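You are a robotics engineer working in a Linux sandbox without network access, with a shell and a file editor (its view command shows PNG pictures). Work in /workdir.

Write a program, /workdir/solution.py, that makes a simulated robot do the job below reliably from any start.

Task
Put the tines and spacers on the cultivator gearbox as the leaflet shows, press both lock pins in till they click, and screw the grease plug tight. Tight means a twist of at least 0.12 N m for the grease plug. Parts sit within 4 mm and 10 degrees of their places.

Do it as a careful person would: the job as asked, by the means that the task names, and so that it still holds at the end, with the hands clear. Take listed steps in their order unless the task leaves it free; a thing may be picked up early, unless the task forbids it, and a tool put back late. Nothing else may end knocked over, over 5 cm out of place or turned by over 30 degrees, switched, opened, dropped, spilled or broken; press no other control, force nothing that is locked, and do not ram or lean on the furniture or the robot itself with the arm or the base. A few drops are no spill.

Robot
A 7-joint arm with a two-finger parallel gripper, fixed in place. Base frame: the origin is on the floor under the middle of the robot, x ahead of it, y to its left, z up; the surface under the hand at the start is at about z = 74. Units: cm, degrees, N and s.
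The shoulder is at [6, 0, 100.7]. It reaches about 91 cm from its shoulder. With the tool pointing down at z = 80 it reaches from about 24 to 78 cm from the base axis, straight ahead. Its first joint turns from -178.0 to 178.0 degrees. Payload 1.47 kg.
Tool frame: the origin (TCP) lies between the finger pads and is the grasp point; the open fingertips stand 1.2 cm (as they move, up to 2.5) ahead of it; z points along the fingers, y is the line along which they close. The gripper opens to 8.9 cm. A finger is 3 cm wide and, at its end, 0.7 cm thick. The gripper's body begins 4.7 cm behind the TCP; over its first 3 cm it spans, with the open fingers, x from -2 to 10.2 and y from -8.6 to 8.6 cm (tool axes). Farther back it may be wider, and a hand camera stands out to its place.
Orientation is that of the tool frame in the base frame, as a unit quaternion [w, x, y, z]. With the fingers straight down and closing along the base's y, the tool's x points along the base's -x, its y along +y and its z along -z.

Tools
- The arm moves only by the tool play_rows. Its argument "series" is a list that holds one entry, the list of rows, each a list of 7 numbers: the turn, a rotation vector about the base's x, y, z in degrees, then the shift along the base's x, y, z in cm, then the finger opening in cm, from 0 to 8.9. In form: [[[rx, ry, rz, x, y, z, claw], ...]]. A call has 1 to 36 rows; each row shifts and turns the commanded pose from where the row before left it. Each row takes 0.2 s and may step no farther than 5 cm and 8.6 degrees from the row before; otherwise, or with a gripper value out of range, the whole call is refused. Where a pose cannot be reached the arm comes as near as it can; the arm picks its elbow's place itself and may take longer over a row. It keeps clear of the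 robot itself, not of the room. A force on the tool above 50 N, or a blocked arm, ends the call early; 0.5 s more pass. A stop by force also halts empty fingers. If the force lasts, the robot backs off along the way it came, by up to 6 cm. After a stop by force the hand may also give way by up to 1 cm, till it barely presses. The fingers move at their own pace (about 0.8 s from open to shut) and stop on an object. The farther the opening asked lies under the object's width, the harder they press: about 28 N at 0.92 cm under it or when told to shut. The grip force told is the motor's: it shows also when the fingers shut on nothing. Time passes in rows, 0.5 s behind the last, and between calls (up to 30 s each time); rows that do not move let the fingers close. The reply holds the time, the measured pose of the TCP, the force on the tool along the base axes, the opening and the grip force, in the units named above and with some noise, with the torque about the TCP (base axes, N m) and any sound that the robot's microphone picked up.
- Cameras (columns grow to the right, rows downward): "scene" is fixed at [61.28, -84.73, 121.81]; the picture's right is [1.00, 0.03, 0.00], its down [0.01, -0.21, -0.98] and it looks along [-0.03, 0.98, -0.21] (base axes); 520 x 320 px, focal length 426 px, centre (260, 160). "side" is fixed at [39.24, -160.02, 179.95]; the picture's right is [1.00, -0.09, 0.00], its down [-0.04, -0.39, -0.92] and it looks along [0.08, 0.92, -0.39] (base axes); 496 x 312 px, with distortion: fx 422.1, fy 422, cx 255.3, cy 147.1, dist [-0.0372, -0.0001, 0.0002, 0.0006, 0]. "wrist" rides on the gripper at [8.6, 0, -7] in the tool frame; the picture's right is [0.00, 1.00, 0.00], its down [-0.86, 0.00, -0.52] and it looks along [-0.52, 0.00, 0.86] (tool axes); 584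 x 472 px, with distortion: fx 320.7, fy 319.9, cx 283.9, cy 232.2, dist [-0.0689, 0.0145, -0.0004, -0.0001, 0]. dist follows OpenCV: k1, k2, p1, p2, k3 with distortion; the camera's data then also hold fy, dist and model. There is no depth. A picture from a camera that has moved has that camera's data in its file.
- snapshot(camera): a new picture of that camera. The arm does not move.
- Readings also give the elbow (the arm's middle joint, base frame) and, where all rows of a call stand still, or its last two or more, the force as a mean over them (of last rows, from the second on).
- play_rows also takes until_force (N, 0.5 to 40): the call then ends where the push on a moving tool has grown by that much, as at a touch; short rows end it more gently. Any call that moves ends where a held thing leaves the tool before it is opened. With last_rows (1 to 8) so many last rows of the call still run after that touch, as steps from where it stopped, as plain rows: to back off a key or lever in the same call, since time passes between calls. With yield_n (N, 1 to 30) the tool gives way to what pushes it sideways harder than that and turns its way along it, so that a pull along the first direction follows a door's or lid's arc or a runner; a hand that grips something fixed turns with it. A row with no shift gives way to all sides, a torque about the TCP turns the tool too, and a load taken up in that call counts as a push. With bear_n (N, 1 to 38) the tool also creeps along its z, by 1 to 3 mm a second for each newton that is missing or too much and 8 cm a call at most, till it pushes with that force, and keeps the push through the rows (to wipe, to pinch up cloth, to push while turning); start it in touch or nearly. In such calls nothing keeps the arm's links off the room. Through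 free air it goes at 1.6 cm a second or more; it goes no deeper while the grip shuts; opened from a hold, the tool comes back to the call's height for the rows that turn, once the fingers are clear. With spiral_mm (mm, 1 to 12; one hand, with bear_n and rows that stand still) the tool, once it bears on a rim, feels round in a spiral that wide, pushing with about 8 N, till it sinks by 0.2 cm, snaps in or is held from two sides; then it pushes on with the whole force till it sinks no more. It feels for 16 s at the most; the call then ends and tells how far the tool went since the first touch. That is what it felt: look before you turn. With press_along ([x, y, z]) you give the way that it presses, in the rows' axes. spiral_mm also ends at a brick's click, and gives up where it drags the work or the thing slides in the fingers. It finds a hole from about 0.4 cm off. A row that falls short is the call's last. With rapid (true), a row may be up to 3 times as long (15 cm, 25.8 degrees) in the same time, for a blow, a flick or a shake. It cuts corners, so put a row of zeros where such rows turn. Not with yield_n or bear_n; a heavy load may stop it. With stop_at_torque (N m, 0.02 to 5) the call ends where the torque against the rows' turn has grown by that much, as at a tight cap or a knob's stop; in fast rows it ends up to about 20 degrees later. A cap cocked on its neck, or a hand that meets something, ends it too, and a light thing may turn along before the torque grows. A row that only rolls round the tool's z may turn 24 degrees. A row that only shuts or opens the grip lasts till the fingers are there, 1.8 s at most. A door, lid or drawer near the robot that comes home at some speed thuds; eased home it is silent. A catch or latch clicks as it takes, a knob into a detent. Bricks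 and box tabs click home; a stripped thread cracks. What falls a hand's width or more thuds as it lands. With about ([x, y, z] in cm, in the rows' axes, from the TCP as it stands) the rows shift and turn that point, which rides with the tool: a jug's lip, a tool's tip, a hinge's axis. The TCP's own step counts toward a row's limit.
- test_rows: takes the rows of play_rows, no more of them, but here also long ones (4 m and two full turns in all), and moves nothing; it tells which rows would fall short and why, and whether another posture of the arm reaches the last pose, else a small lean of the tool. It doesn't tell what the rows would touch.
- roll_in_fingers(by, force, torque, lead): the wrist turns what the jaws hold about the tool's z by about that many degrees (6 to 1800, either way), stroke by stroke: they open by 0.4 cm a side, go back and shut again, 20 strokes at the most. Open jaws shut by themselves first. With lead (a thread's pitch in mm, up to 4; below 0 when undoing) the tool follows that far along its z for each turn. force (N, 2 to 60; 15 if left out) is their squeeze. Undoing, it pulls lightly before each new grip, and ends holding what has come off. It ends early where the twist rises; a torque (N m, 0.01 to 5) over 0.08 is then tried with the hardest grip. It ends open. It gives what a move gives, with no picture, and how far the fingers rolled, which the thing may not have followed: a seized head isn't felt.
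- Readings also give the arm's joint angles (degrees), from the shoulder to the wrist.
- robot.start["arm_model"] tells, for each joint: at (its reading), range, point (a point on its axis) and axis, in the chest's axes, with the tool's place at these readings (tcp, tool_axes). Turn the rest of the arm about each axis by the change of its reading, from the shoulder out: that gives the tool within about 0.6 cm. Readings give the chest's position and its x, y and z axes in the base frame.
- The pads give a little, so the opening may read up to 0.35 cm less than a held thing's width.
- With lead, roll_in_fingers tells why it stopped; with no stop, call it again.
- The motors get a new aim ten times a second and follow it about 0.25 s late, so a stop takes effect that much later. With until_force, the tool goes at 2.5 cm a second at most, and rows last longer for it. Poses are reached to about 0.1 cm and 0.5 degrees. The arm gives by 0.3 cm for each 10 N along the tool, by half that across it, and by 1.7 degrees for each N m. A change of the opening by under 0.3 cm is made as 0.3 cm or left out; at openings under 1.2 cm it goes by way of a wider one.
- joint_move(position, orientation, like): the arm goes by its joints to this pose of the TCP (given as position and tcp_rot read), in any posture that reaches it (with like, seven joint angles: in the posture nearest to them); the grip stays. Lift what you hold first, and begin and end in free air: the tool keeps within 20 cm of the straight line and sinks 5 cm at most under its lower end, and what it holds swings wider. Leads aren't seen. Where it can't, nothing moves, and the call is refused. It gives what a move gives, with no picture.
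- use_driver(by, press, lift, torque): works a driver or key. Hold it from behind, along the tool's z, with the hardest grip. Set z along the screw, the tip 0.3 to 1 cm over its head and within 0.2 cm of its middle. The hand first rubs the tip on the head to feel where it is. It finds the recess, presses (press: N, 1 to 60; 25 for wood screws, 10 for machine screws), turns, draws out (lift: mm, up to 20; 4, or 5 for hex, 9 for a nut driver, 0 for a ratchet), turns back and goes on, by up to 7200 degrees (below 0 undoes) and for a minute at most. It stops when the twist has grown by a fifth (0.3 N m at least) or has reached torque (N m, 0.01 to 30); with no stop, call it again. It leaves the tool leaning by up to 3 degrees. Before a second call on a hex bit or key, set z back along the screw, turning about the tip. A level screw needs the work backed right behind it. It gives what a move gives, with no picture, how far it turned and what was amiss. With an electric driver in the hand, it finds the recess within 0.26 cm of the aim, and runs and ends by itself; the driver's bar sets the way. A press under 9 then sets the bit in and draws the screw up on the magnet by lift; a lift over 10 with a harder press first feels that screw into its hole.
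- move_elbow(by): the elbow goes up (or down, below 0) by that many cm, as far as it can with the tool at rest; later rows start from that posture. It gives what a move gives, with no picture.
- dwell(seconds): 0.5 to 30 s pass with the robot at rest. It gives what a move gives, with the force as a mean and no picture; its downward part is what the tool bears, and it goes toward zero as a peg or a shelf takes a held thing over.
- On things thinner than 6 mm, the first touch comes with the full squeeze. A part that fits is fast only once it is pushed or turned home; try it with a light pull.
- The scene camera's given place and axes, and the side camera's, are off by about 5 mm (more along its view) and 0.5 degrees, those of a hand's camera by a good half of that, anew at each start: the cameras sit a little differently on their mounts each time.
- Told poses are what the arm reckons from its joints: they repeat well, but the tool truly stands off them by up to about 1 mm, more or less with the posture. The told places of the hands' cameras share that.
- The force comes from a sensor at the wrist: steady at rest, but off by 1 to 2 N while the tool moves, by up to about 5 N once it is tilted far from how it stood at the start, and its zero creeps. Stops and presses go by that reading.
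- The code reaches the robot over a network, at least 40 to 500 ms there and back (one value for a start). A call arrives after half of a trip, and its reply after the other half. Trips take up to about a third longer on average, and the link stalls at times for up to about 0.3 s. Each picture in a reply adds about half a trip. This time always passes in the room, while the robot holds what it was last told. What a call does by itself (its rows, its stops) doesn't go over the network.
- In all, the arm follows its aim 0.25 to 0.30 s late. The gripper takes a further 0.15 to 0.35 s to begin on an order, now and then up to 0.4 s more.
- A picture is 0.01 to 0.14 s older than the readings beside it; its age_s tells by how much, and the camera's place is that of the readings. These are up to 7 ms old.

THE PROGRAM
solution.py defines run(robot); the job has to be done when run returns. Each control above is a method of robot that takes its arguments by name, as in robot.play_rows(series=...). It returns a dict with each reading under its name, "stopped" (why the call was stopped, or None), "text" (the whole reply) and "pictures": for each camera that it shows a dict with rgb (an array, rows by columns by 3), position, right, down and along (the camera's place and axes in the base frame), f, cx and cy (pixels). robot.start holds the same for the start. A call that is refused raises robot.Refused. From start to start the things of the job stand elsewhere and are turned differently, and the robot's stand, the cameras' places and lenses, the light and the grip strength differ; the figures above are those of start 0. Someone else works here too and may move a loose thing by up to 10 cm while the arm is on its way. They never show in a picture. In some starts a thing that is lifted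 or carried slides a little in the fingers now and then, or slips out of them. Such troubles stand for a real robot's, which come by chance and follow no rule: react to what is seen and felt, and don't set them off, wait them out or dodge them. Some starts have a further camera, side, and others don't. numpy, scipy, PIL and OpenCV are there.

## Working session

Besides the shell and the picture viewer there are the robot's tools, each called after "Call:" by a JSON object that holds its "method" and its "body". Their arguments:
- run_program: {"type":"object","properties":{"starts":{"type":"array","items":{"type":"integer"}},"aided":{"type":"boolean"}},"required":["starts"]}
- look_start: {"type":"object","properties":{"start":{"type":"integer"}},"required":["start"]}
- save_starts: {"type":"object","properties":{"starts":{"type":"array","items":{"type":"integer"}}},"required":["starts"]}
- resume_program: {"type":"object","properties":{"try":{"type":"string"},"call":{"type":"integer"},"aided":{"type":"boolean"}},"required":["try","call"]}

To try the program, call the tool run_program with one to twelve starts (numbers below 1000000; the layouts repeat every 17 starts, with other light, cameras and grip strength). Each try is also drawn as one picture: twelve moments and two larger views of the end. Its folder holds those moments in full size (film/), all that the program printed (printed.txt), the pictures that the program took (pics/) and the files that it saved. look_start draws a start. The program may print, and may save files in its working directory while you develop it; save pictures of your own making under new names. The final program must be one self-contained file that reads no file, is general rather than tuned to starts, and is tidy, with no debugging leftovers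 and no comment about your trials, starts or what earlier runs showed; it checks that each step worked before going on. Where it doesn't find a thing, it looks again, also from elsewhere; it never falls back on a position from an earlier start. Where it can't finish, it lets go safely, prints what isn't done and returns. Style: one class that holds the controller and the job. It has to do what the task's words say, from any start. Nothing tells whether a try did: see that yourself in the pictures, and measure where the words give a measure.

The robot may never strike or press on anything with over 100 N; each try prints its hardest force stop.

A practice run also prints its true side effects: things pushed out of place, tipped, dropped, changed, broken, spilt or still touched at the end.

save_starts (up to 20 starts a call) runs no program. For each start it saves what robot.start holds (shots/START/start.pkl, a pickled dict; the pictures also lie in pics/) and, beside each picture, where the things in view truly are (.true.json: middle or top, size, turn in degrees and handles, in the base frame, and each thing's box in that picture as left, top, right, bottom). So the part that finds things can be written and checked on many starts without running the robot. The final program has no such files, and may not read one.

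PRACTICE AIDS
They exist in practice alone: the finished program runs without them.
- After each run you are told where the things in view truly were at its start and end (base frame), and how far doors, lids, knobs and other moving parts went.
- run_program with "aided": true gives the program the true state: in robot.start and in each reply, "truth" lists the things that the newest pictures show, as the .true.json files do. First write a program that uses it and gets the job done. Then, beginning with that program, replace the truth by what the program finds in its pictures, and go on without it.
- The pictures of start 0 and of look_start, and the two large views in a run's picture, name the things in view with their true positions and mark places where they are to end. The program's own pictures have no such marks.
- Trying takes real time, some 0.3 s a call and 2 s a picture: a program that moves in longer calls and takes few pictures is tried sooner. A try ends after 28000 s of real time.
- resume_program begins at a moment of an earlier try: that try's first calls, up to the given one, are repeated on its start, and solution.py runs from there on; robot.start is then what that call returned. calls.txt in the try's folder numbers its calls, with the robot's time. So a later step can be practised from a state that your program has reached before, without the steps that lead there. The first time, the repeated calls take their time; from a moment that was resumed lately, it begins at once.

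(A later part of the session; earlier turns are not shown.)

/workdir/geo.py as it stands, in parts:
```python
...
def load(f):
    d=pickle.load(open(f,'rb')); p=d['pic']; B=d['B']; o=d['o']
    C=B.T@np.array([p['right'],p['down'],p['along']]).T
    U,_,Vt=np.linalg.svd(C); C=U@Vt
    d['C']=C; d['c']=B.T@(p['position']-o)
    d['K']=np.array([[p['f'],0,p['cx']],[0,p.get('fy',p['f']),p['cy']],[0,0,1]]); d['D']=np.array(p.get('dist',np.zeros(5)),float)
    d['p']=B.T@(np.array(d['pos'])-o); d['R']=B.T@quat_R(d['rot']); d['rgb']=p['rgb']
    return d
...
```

```bash
cd /workdir; for s in 2 3 5 6 8 10 11 15; do echo == $s; grep -E '!!|lock pin|plug' runs/016_start$s/printed.txt | grep -v 'ang [0-9]* [-0-9.]* 90$' | cut -c1-150; grep '!!' runs/016_start$s/printed.txt | grep -v 'off \[ *-\?0\.[01][0-9]* *-\?0\.[01\ ][0-9]* *-\?0\.[01]' | cut -c1-140; done; tail -12 runs/016_start15/calls.txt | cut -c1-200;  tail -8 runs/016_start10/calls.txt | cut -c1-200
```

```text
== 2
right lock pin [  9.9 -15.6   0.6] [-0.21 -0.98  0.  ]
left lock pin [ -5.55 -15.59   0.6 ] [ 0.59  0.81 -0.  ]
grease plug [  3.94 -17.17   1.6 ] [-0. -0. -1.]
  35.5 right lock pin picked cost 2.9 c [  9.93 -15.58   3.52] lean 0 h 78 F [0.1 0.3 0. ] w 1.27 j [ 53   7  -8 139   1  34  10] 
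  68.5 right lock pin picked cost 2.9 c [  6.22 -12.96   3.63] lean 0 h -120 F [-0.3  0.4  0.5] w 1.27 j [  47   11    2  133   -1   36 -145] 
   !! lifted right tine : right tine HELD at [36.47  2.48 13.3 ] off [-0.01  0.14  0.3 ] ang 2 92.0 90
== 3
right lock pin [ 12.64 -15.32   0.6 ] [-0.67 -0.74  0.  ]
left lock pin [ -0.09 -20.35  -0.3 ] [ 0.74 -0.67 -0.  ]
grease plug [  6.24 -15.99   1.6 ] [-0. -0. -1.]
  32.0 right lock pin picked cost 4.8 c [ 12.6  -15.33   3.54] lean 0 h 48 F [-0.1 -0.2  0.4] w 1.27 j [ 34   7 -10 139   2  34  20] 
  64.8 left lock pin picked cost 3.4 c [ -0.09 -20.31   2.68] lean 0 h 138 F [ 0.2 -0.1  0.2] w 0.49 j [ 39 -10   1 161   0  29 -53] 
 420.7 right lock pin picked cost 2.0 c [ 14.02 -14.95   3.61] lean 45 h 121 F [ 0.1 -0.4 -0.3] w 1.27 j [ 103  -33  -95  153   51   13 -122] 
 435.6 right lock pin in c [15.51  0.04 13.85] lean 45 h -20 F [0.2 0.1 0.6] w 1.27 j [ 3 30  7 96 42 74 56] stopped in row 13: the force on the tool
 454.0 right lock pin pressed -0.14         snap c [16.39  0.07 15.88] lean 2 h -0 F [ 1.7 -1.4 36.1] w 0.0 j [ 23  20   4 100   1  59  72] 
 468.2 left lock pin picked cost 2.8 c [ -5.93 -15.09   3.59] lean 45 h 60 F [ 0.5  0.4 -0.6] w 1.27 j [  34   -4   31  158 -101   31  143] 
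 482.1 left lock pin in c [-15.5   -0.02  14.5 ] lean 45 h -180 F [-0.4 -0.1 -0.6] w 1.27 j [ 80  39  -3  78 -35  90 -50] stopped in row 9: the force 
   !! left left lock pin : left lock pin  at [-15.54  -0.01  13.1 ] off [-0.03  0.01 -0.3 ] ang 1 -77.0 1
 495.5 left lock pin pressed -0.07       snap c [-16.39   0.07  15.95] lean 0 h 179 F [ 0.5 -0.8  0.5] w 0.0 j [ 57  19   5 102  -2  58 -72] stopped i
 511.1 grease plug picked cost 1.3 c [  6.24 -16.01   4.63] lean 0 h -140 F [0.4 0.1 0. ] w 2.48 j [  41   -1   -7  147   -1   35 -140] 
 524.4 grease plug in c [ 0.04  0.03 17.57] lean 0 h 10 F [0.6 0.2 0.4] w 2.48 j [ 41  13   3 104   0  63  79] stopped in row 10: the force on the too
 600.5 grease plug rolled 1060.0       snap                       c [ 0.01  0.05 19.28] lean 1 h -70 F [0.4 0.1 0.1] w 3.75 j [ 41  14   3 104  -1  63
 622.3 grease plug rolled 11.0       snap                        c [ 0.03  0.09 19.37] lean 1 h 88 F [ 0.4 -0.5  0.6] w 3.75 j [ 27  14  19 104  -4  6
   !! left left lock pin : left lock pin  at [-15.54  -0.01  13.1 ] off [-0.03  0.01 -0.3 ] ang 1 -77.0 1
== 5
right lock pin [  3.29 -10.63   0.6 ] [-0.83  0.56  0.  ]
left lock pin [ -0.75 -22.    -0.3 ] [-0.96  0.29  0.  ]
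grease plug [  5.2 -14.4   1.6] [-0. -0. -1.]
  29.0 right lock pin picked cost 2.5 c [  3.36 -10.66   3.68] lean 0 h -34 F [-0.   0.3 -0.2] w 1.27 j [ 36  24  -1 113   1  43 114] 
 359.9 right lock pin picked cost 2.1 c [ -5.04 -14.92   3.69] lean 45 h 120 F [-0.1  0.5 -0.3] w 1.27 j [  60   10  -21  142  111   30 -138] 
== 6
right lock pin [ 12.27 -10.37   0.6 ] [-0.19 -0.98  0.  ]
left lock pin [ -4.02 -14.48   0.6 ] [-0.81 -0.59  0.  ]
grease plug [  2.66 -17.46   1.6 ] [-0. -0. -1.]
  38.5 right lock pin picked cost 2.7 c [ 12.38 -10.36   3.55] lean 0 h -101 F [ 0.4  0.1 -0.6] w 1.28 j [ 24  21   0 118   0  40 170] 
  72.1 left lock pin picked cost 0.9 c [ -3.99 -14.48   3.63] lean 0 h -144 F [ 0.7  0.1 -0.4] w 1.28 j [  39   10    4  135   -1   36 -127] 
  97.8 right lock pin picked cost 0.5 c [  6.03 -14.96   3.58] lean 0 h 60 F [ 0.8  0.8 -0.9] w 1.28 j [ 45  12 -15 133   5  36  11] 
   !! lifted left tine : left tine HELD at [-27.54   2.41  13.4 ] off [-0.02  0.09  0.29] ang 1 91.0 90
   !! locate right lock pin : right lock pin  at [  8.67 -10.03   0.7 ] off [2.12 3.96 0.1 ] ang 1 -29.0 90
== 8
right lock pin [ 9.69 -9.26  0.6 ] [-0.62 -0.79  0.  ]
left lock pin [-11.45 -19.46   0.21] [ 0.79  0.58 -0.19]
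grease plug [ -0.11 -16.42   1.6 ] [-0. -0. -1.]
  30.2 right lock pin picked cost 5.2 c [ 9.71 -9.35  3.58] lean 30 h 52 F [-0.8  0.3 -1.5] w 1.28 j [ 48   5   7 144 -69  24 110] 
 385.9 right lock pin picked cost 3.2 c [  5.13 -14.9    3.61] lean 45 h 60 F [-1.3  0.2 -1.8] w 1.28 j [ 61  -1  12 155 -94  36 142] 
 397.4 right lock pin in c [15.53  0.06 14.  ] lean 45 h 10 F [0.1 0.  1.2] w 1.28 j [21 34  5 88 35 86 50] stopped in row 12: the force on the tool
 410.7 right lock pin pressed -0.03       snap c [16.26  0.03 15.99] lean 1 h 0 F [-0.1 -0.3  0.7] w 0.0 j [ 42  15   0 108   0  57  87] stopped in ro
== 10
right lock pin [  5.64 -14.67   0.6 ] [ 0.77 -0.64 -0.  ]
left lock pin [ -4.93 -13.86   0.6 ] [-0.74 -0.67  0.  ]
grease plug [  1.39 -10.29   1.6 ] [-0. -0. -1.]
  40.4 right lock pin picked cost 3.1 c [  5.66 -14.72   3.61] lean 0 h -40 F [ 0.3  0.  -0.4] w 1.28 j [ 39  -6  14 154   3  32 135] 
  76.3 left lock pin picked cost 1.6 c [ -4.89 -13.87   3.59] lean 0 h -138 F [ 0.3  0.1 -0.3] w 1.28 j [  66   -1    1  148    0   33 -109] 
 109.7 right lock pin picked cost 3.4 c [  3.93 -14.92   3.63] lean 0 h 90 F [-0.   0.4  0.1] w 1.28 j [ 56  -9  -1 157   0  32  10] 
 134.0 left lock pin picked cost 1.4 c [ -6.02 -15.05   3.58] lean 0 h 120 F [ 0.4  0.4 -0.1] w 1.28 j [ 66  -2   4 150   0  32  -6] 
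   !! trouble : right tine HELD at [27.49  2.51  7.7 ] off [-0.02  0.05 -5.46] ang 0 90.0 90
== 11
right lock pin [  2.89 -12.77   0.6 ] [-0.72 -0.69  0.  ]
left lock pin [-5.64 -8.33  0.7 ] [ 0.48 -0.87  0.  ]
grease plug [  9.95 -17.57   1.6 ] [-0. -0. -1.]
  39.2 right lock pin picked cost 3.6 c [  2.88 -12.73   3.57] lean 0 h -136 F [ 0.1 -0.1  0. ] w 1.29 j [  53   -1    0  149    0   32 -126] 
  73.8 left lock pin picked cost 4.5 c [-5.62 -8.38  3.73] lean 0 h -61 F [0.1 0.1 0.1] w 0.49 j [ 59   3   6 144  -1  33 171] 
 105.8 right lock pin picked cost 1.5 c [ -5.03 -15.04   3.61] lean 0 h 119 F [ 0.2 -0.4  0. ] w 1.29 j [ 50  -3  18 150   2  32  -7] 
 131.0 left lock pin picked cost 4.0 c [ 14.21 -14.93   3.76] lean 0 h 90 F [ 0.1 -0.2 -0.5] w 1.29 j [ 34  -9   2 157   1  32  -9] 
== 15
right lock pin [ -2.35 -17.72   0.6 ] [-0.96  0.29  0.  ]
left lock pin [ -6.15 -15.87   0.6 ] [ 0.22  0.97 -0.  ]
grease plug [ 12.8 -16.5   1.6] [-0. -0. -1.]
  38.6 left lock pin picked cost 2.9 c [ -6.16 -15.92   3.65] lean 0 h 77 F [-0.1 -0.2  0.1] w 1.27 j [ -6  15   0 127   0  38   8] 
  64.9 left lock pin picked cost 0.8 c [  3.92 -14.98   3.6 ] lean 0 h 60 F [ 0.  -0.5  0. ] w 1.27 j [-11  17  -6 125   3  38  11] 
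   !! trouble : right end collar HELD at [ 35.1 -13.4   0.5] off [ -2.78  -0.44 -15.81] ang 90 -370.0 0
   !! trouble : right end collar HELD at [ 35.1 -13.4   0.5] off [ -2.78  -0.44 -15.81] ang 90 -370.0 0
251 410.6 s play_rows
252 414.2 s joint_move
253 416.7 s play_rows
254 418.4 s play_rows
255 418.7 s snapshot
256 420.1 s play_rows
257 421.6 s play_rows
258 423.3 s play_rows
259 424.7 s play_rows
260 425.1 s snapshot
261 427.1 s play_rows
262 427.5 s snapshot
171 290.4 s play_rows
172 294.4 s play_rows
173 294.8 s snapshot
174 296.6 s play_rows
175 298.1 s play_rows
176 299.9 s play_rows
177 301.8 s play_rows
178 302.2 s snapshot
```

View /workdir/runs/016_start3/film.png

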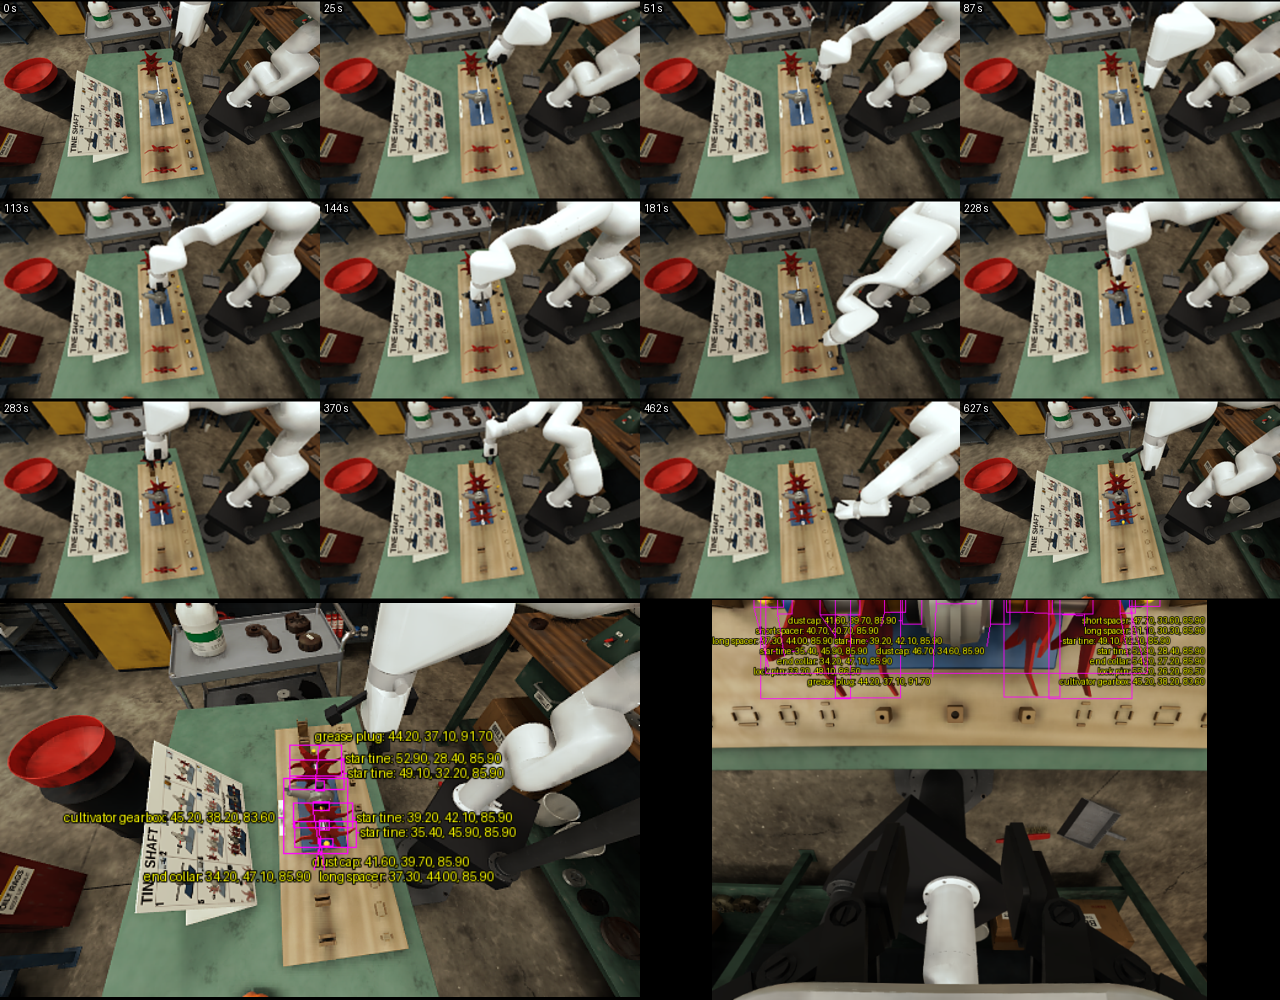

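```bash
cd /workdir && cat > pk.py <<'EOF'
import sys,pickle,cv2,numpy as np
# pk.py out cols scale files.pkl...
out,cols,sc=sys.argv[1],int(sys.argv[2]),float(sys.argv[3]); ims=[]
for f in sys.argv[4:]:
    d=pickle.load(open(f,'rb')); im=d['pic']['rgb'][::-1,::-1,::-1].copy()
    im=cv2.resize(im,None,fx=sc,fy=sc,interpolation=cv2.INTER_CUBIC if sc>1 else cv2.INTER_AREA)
    cv2.putText(im,f[5:-4],(4,14),0,0.45,(0,255,255),1); ims.append(im)
while len(ims)%cols: ims.append(ims[0]*0)
cv2.imwrite(out,np.vstack([np.hstack(ims[i:i+cols]) for i in range(0,len(ims),cols)]))
EOF
python pk.py v/a.png 3 1 runs/015_start18/00[1-5]*.pkl runs/016_start15/*trouble.pkl; python pk.py v/b.png 4 0.75 runs/015_start*/002*.pkl
```

```text
(no output)
```

View /workdir/v/a.png

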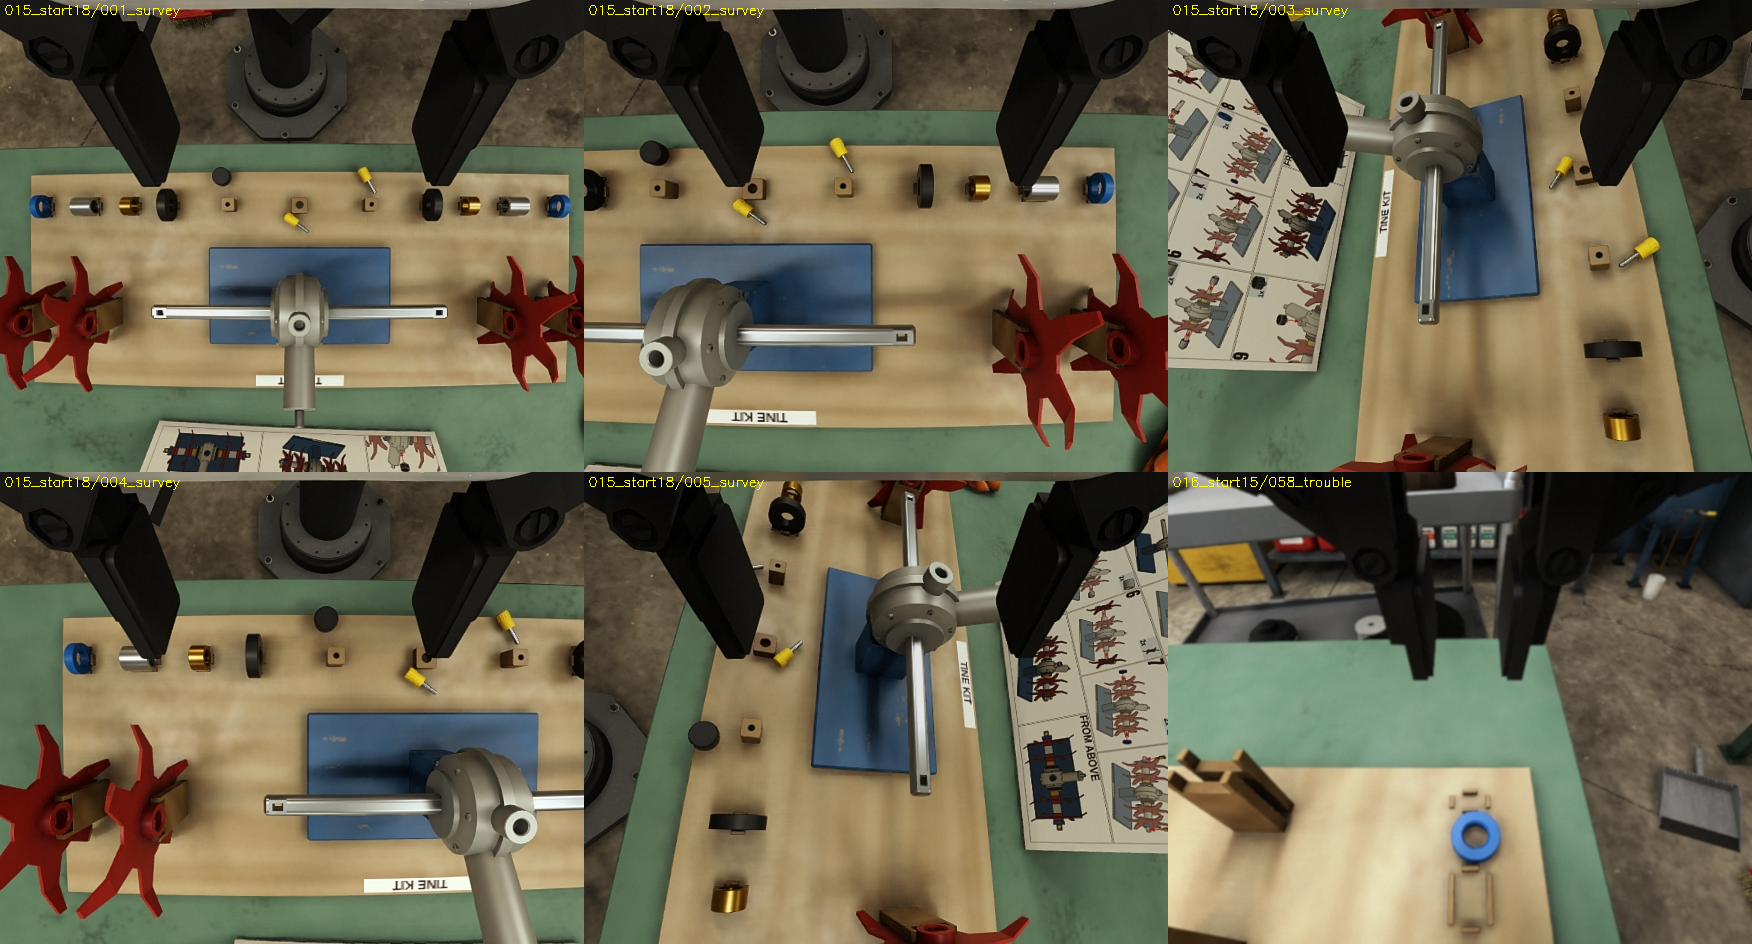

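View /workdir/v/b.png

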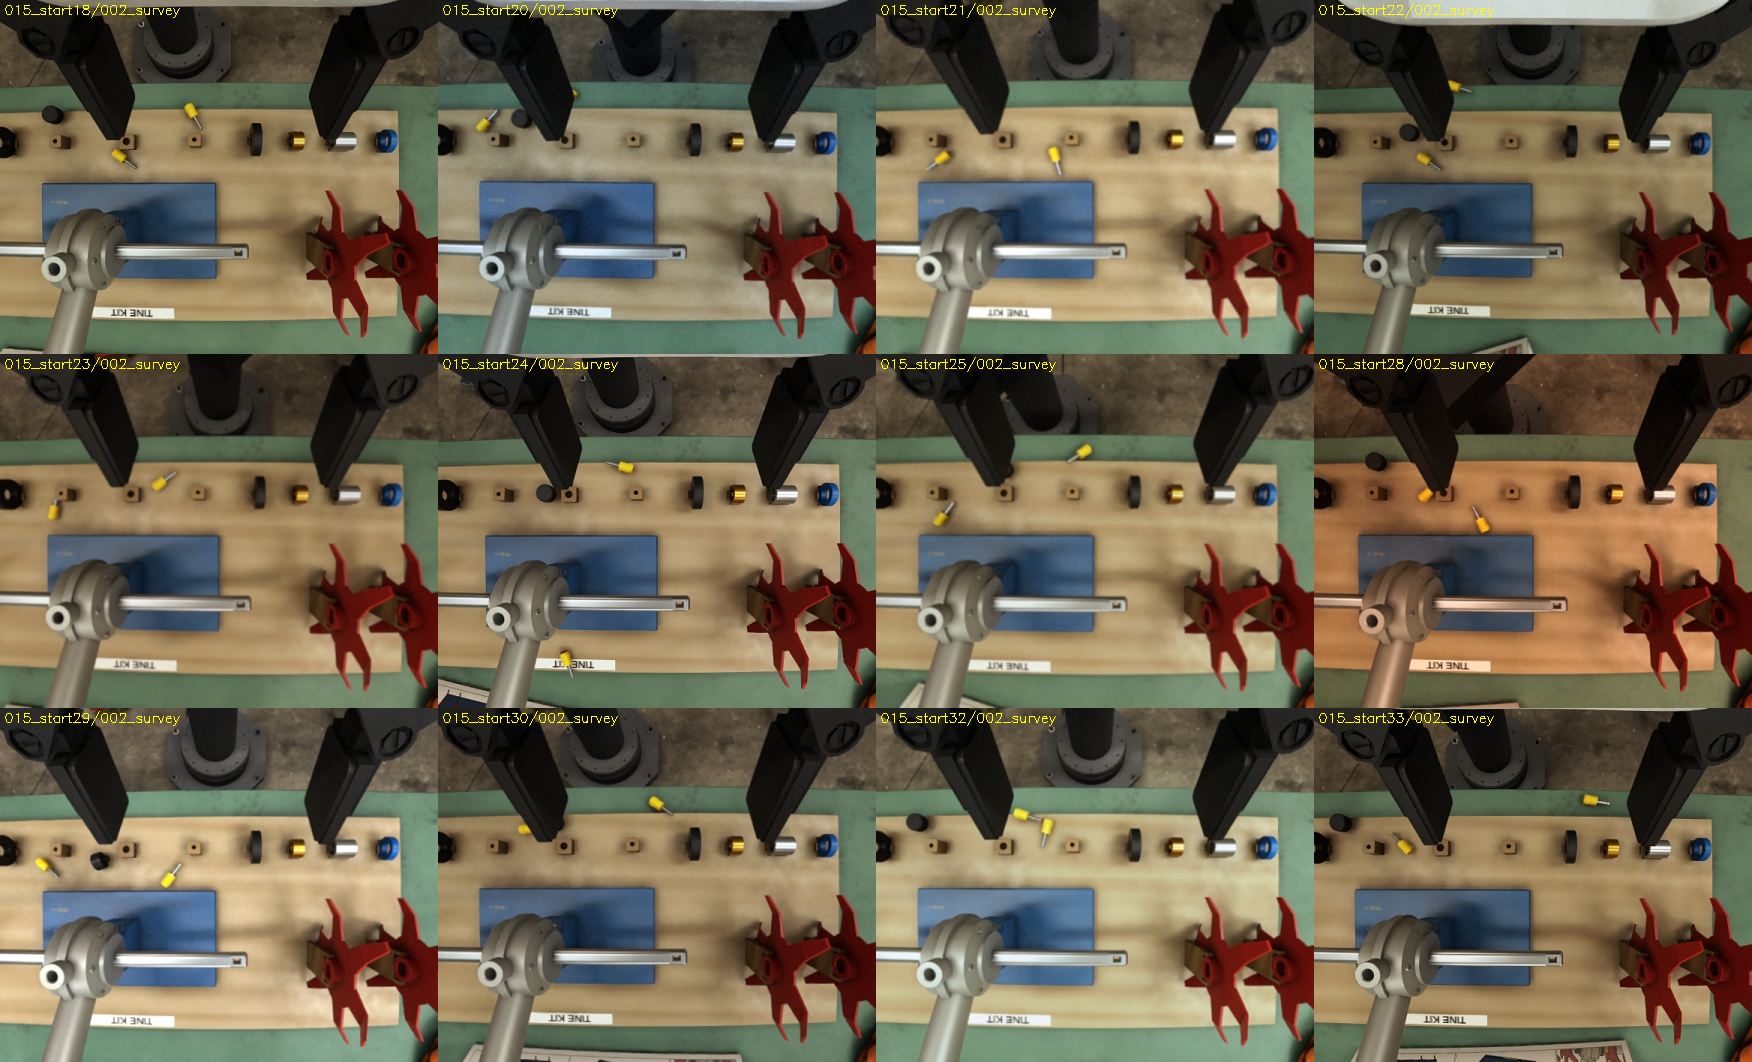

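```bash
cd /workdir && ls runs/016_start3/*.pkl | sed 's/.*\///' | tr '\n' ' '; R=runs/016_start3; python pk.py v/a.png 4 0.8 $(ls $R/*locate_right_dust* $R/*locate_right_short* $R/*locate_right_long* $R/*locate_right_end* $R/*held_right_dust* $R/*held_right_short* $R/*held_right_long* $R/*held_right_end* -U) $(ls $R/*locate_right_tine* | head -1) $(ls $R/*held_right_tine* | head -1) $(ls $R/*held_right_lock* | tail -1) $R/*held_grease*
```

```text
001_survey.pkl 002_survey.pkl 003_survey.pkl 004_survey.pkl 005_survey.pkl 006_locate_right_lock_pin.pkl 007_lifted_right_lock_pin.pkl 008_held_right_lock_pin.pkl 009_left_right_lock_pin.pkl 010_locate_right_lock_pin.pkl 011_locate_left_lock_pin.pkl 012_lifted_left_lock_pin.pkl 013_held_left_lock_pin.pkl 014_left_left_lock_pin.pkl 015_locate_left_lock_pin.pkl 016_locate_right_dust_cap.pkl 017_lifted_right_dust_cap.pkl 018_held_right_dust_cap.pkl 019_left_right_dust_cap.pkl 020_locate_left_dust_cap.pkl 021_lifted_left_dust_cap.pkl 022_held_left_dust_cap.pkl 023_left_left_dust_cap.pkl 024_locate_right_short_spacer.pkl 025_lifted_right_short_spacer.pkl 026_held_right_short_spacer.pkl 027_left_right_short_spacer.pkl 028_locate_left_short_spacer.pkl 029_lifted_left_short_spacer.pkl 030_held_left_short_spacer.pkl 031_left_left_short_spacer.pkl 032_locate_right_tine.pkl 033_lifted_right_tine.pkl 034_held_right_tine.pkl 035_left_right_tine.pkl 036_locate_left_tine.pkl 037_lifted_left_tine.pkl 038_held_left_tine.pkl 039_left_left_tine.pkl 040_locate_right_long_spacer.pkl 041_lifted_right_long_spacer.pkl 042_held_right_long_spacer.pkl 043_left_right_long_spacer.pkl 044_locate_left_long_spacer.pkl 045_lifted_left_long_spacer.pkl 046_held_left_long_spacer.pkl 047_left_left_long_spacer.pkl 048_locate_right_tine.pkl 049_lifted_right_tine.pkl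 050_held_right_tine.pkl 051_left_right_tine.pkl 052_locate_left_tine.pkl 053_lifted_left_tine.pkl 054_held_left_tine.pkl 055_left_left_tine.pkl 056_locate_right_end_collar.pkl 057_lifted_right_end_collar.pkl 058_held_right_end_collar.pkl 059_left_right_end_collar.pkl 060_locate_left_end_collar.pkl 061_lifted_left_end_collar.pkl 062_held_left_end_collar.pkl 063_left_left_end_collar.pkl 064_locate_right_lock_pin.pkl 065_lifted_right_lock_pin.pkl 066_held_right_lock_pin.pkl 067_left_right_lock_pin.pkl 068_locate_left_lock_pin.pkl 069_lifted_left_lock_pin.pkl 070_held_left_lock_pin.pkl 071_left_left_lock_pin.pkl 072_locate_grease_plug.pkl 073_lifted_grease_plug.pkl 074_held_grease_plug.pkl 075_left_grease_plug.pkl 
```

View /workdir/v/a.png

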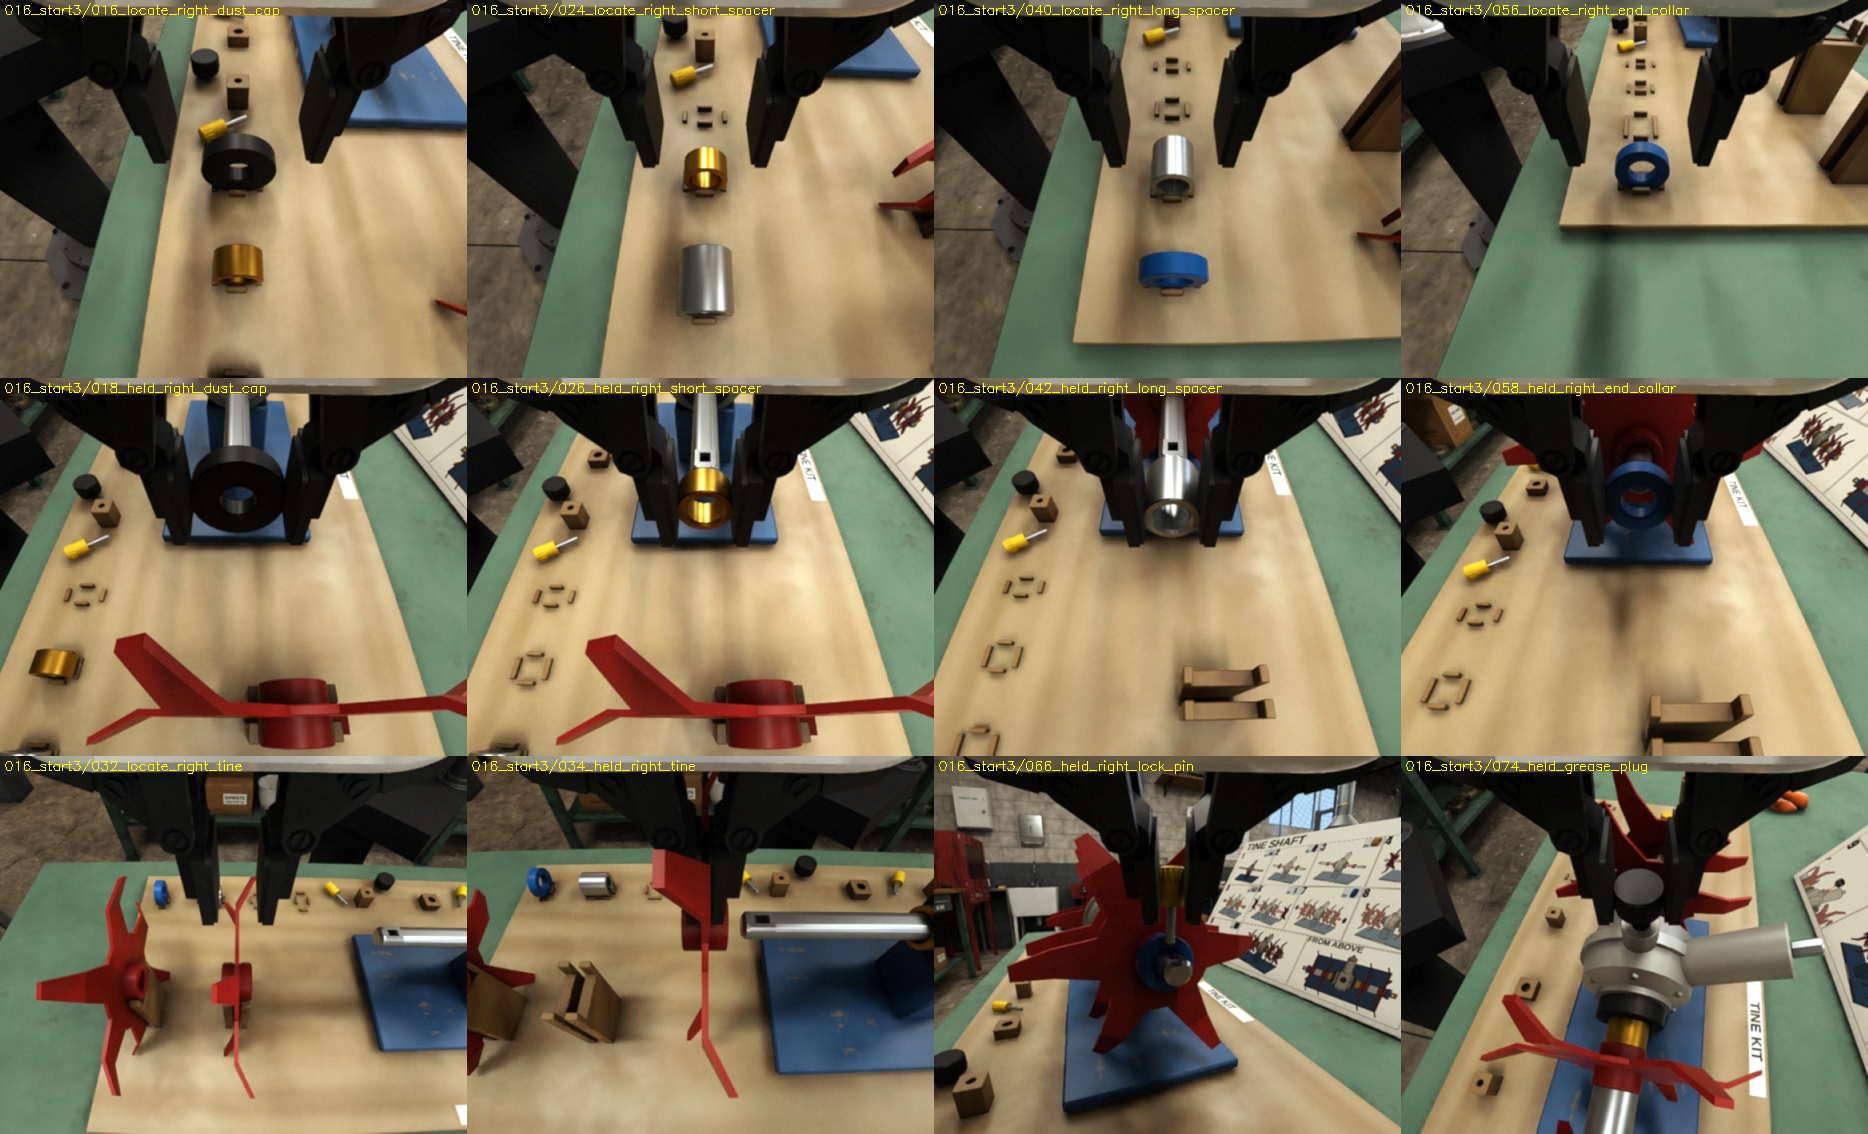

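```bash
cd /workdir && cp -r src src_old && python - <<'EOF'
import pickle,numpy as np
d=pickle.load(open('runs/015_start18/start.pkl','rb'))
print(d.keys()); p=d['pictures']['wrist']; print({k:v for k,v in p.items() if k!='rgb'})
print(d['arm_model']); print(d['position'],d['tcp_rot'],d['elbow'])
EOF
python - <<'EOF'
import pickle,glob,cv2,numpy as np
ims=[]
for s in range(17):
    d=pickle.load(open(f'/workdir/shots/{s}/start.pkl','rb')); im=cv2.resize(d['pictures']['wrist']['rgb'][::-1,::-1,::-1],None,fx=0.5,fy=0.5,interpolation=cv2.INTER_AREA); cv2.putText(im,str(s)+' '+str(np.round(d['position'])),(4,14),0,0.5,(0,255,255),1); ims.append(im)
ims.append(ims[0]*0)
cv2.imwrite('/workdir/v/a.png',np.vstack([np.hstack(ims[i:i+6]) for i in range(0,18,6)]))
EOF
```

```text
dict_keys(['stopped', 'text', 'time_s', 'position', 'tcp_rot', 'wrist_force', 'wrist_torque', 'width', 'grasp_force', 'joint angles', 'elbow', 'chest position', 'chest axes', 'truth', 'pictures', 'arm_model'])
{'position': array([ 30.06,  25.6 , 116.62]), 'right': array([-7.0e-04,  1.0e+00,  1.1e-03]), 'down': array([ 8.558e-01, -1.000e-04,  5.173e-01]), 'along': array([ 0.5173,  0.0013, -0.8558]), 'f': 320.7, 'cx': 283.9, 'cy': 232.2, 'fy': 319.9, 'dist': array([-0.0689,  0.0145, -0.0004, -0.0001,  0.    ]), 'model': 'radial', 'age_s': 0.046}
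{'at': [39.65, -12.27, -1.31, 108.89, -0.28, 83.38, -141.6], 'range': [[-175.0, 175.0], [-116.0, 118.0], [-175.0, 175.0], [-3.0, 181.0], [-175.0, 175.0], [-95.0, 178.0], [-175.0, 175.0]], 'point': [[6.0, 0.0, 0.0], [6.0, 0.0, 0.0], [1.21, -3.97, 28.63], [5.23, -0.79, 29.75], [32.62, 20.87, 33.49], [32.62, 20.87, 33.49], [38.57, 25.59, 23.79]], 'axis': [[0.0, 0.0, 1.0], [-0.6382, 0.7699, 0.0], [-0.1636, -0.1356, 0.9772], [-0.6207, 0.784, 0.0049], [0.7784, 0.617, -0.1154], [-0.6212, 0.7837, 0.0001], [-0.0001, 0.0, -1.0]], 'slides': [False, False, False, False, False, False, False], 'tcp': [38.57, 25.59, 8.81], 'tool_axes': [[-1.0, 0.0, 0.0001], [0.0, 1.0, 0.0], [-0.0001, 0.0, -1.0]]}
[38.55, 25.6, 109.51] [0.0, 0.0, 1.0, 0.0] [5.22, -0.8, 130.41]
```

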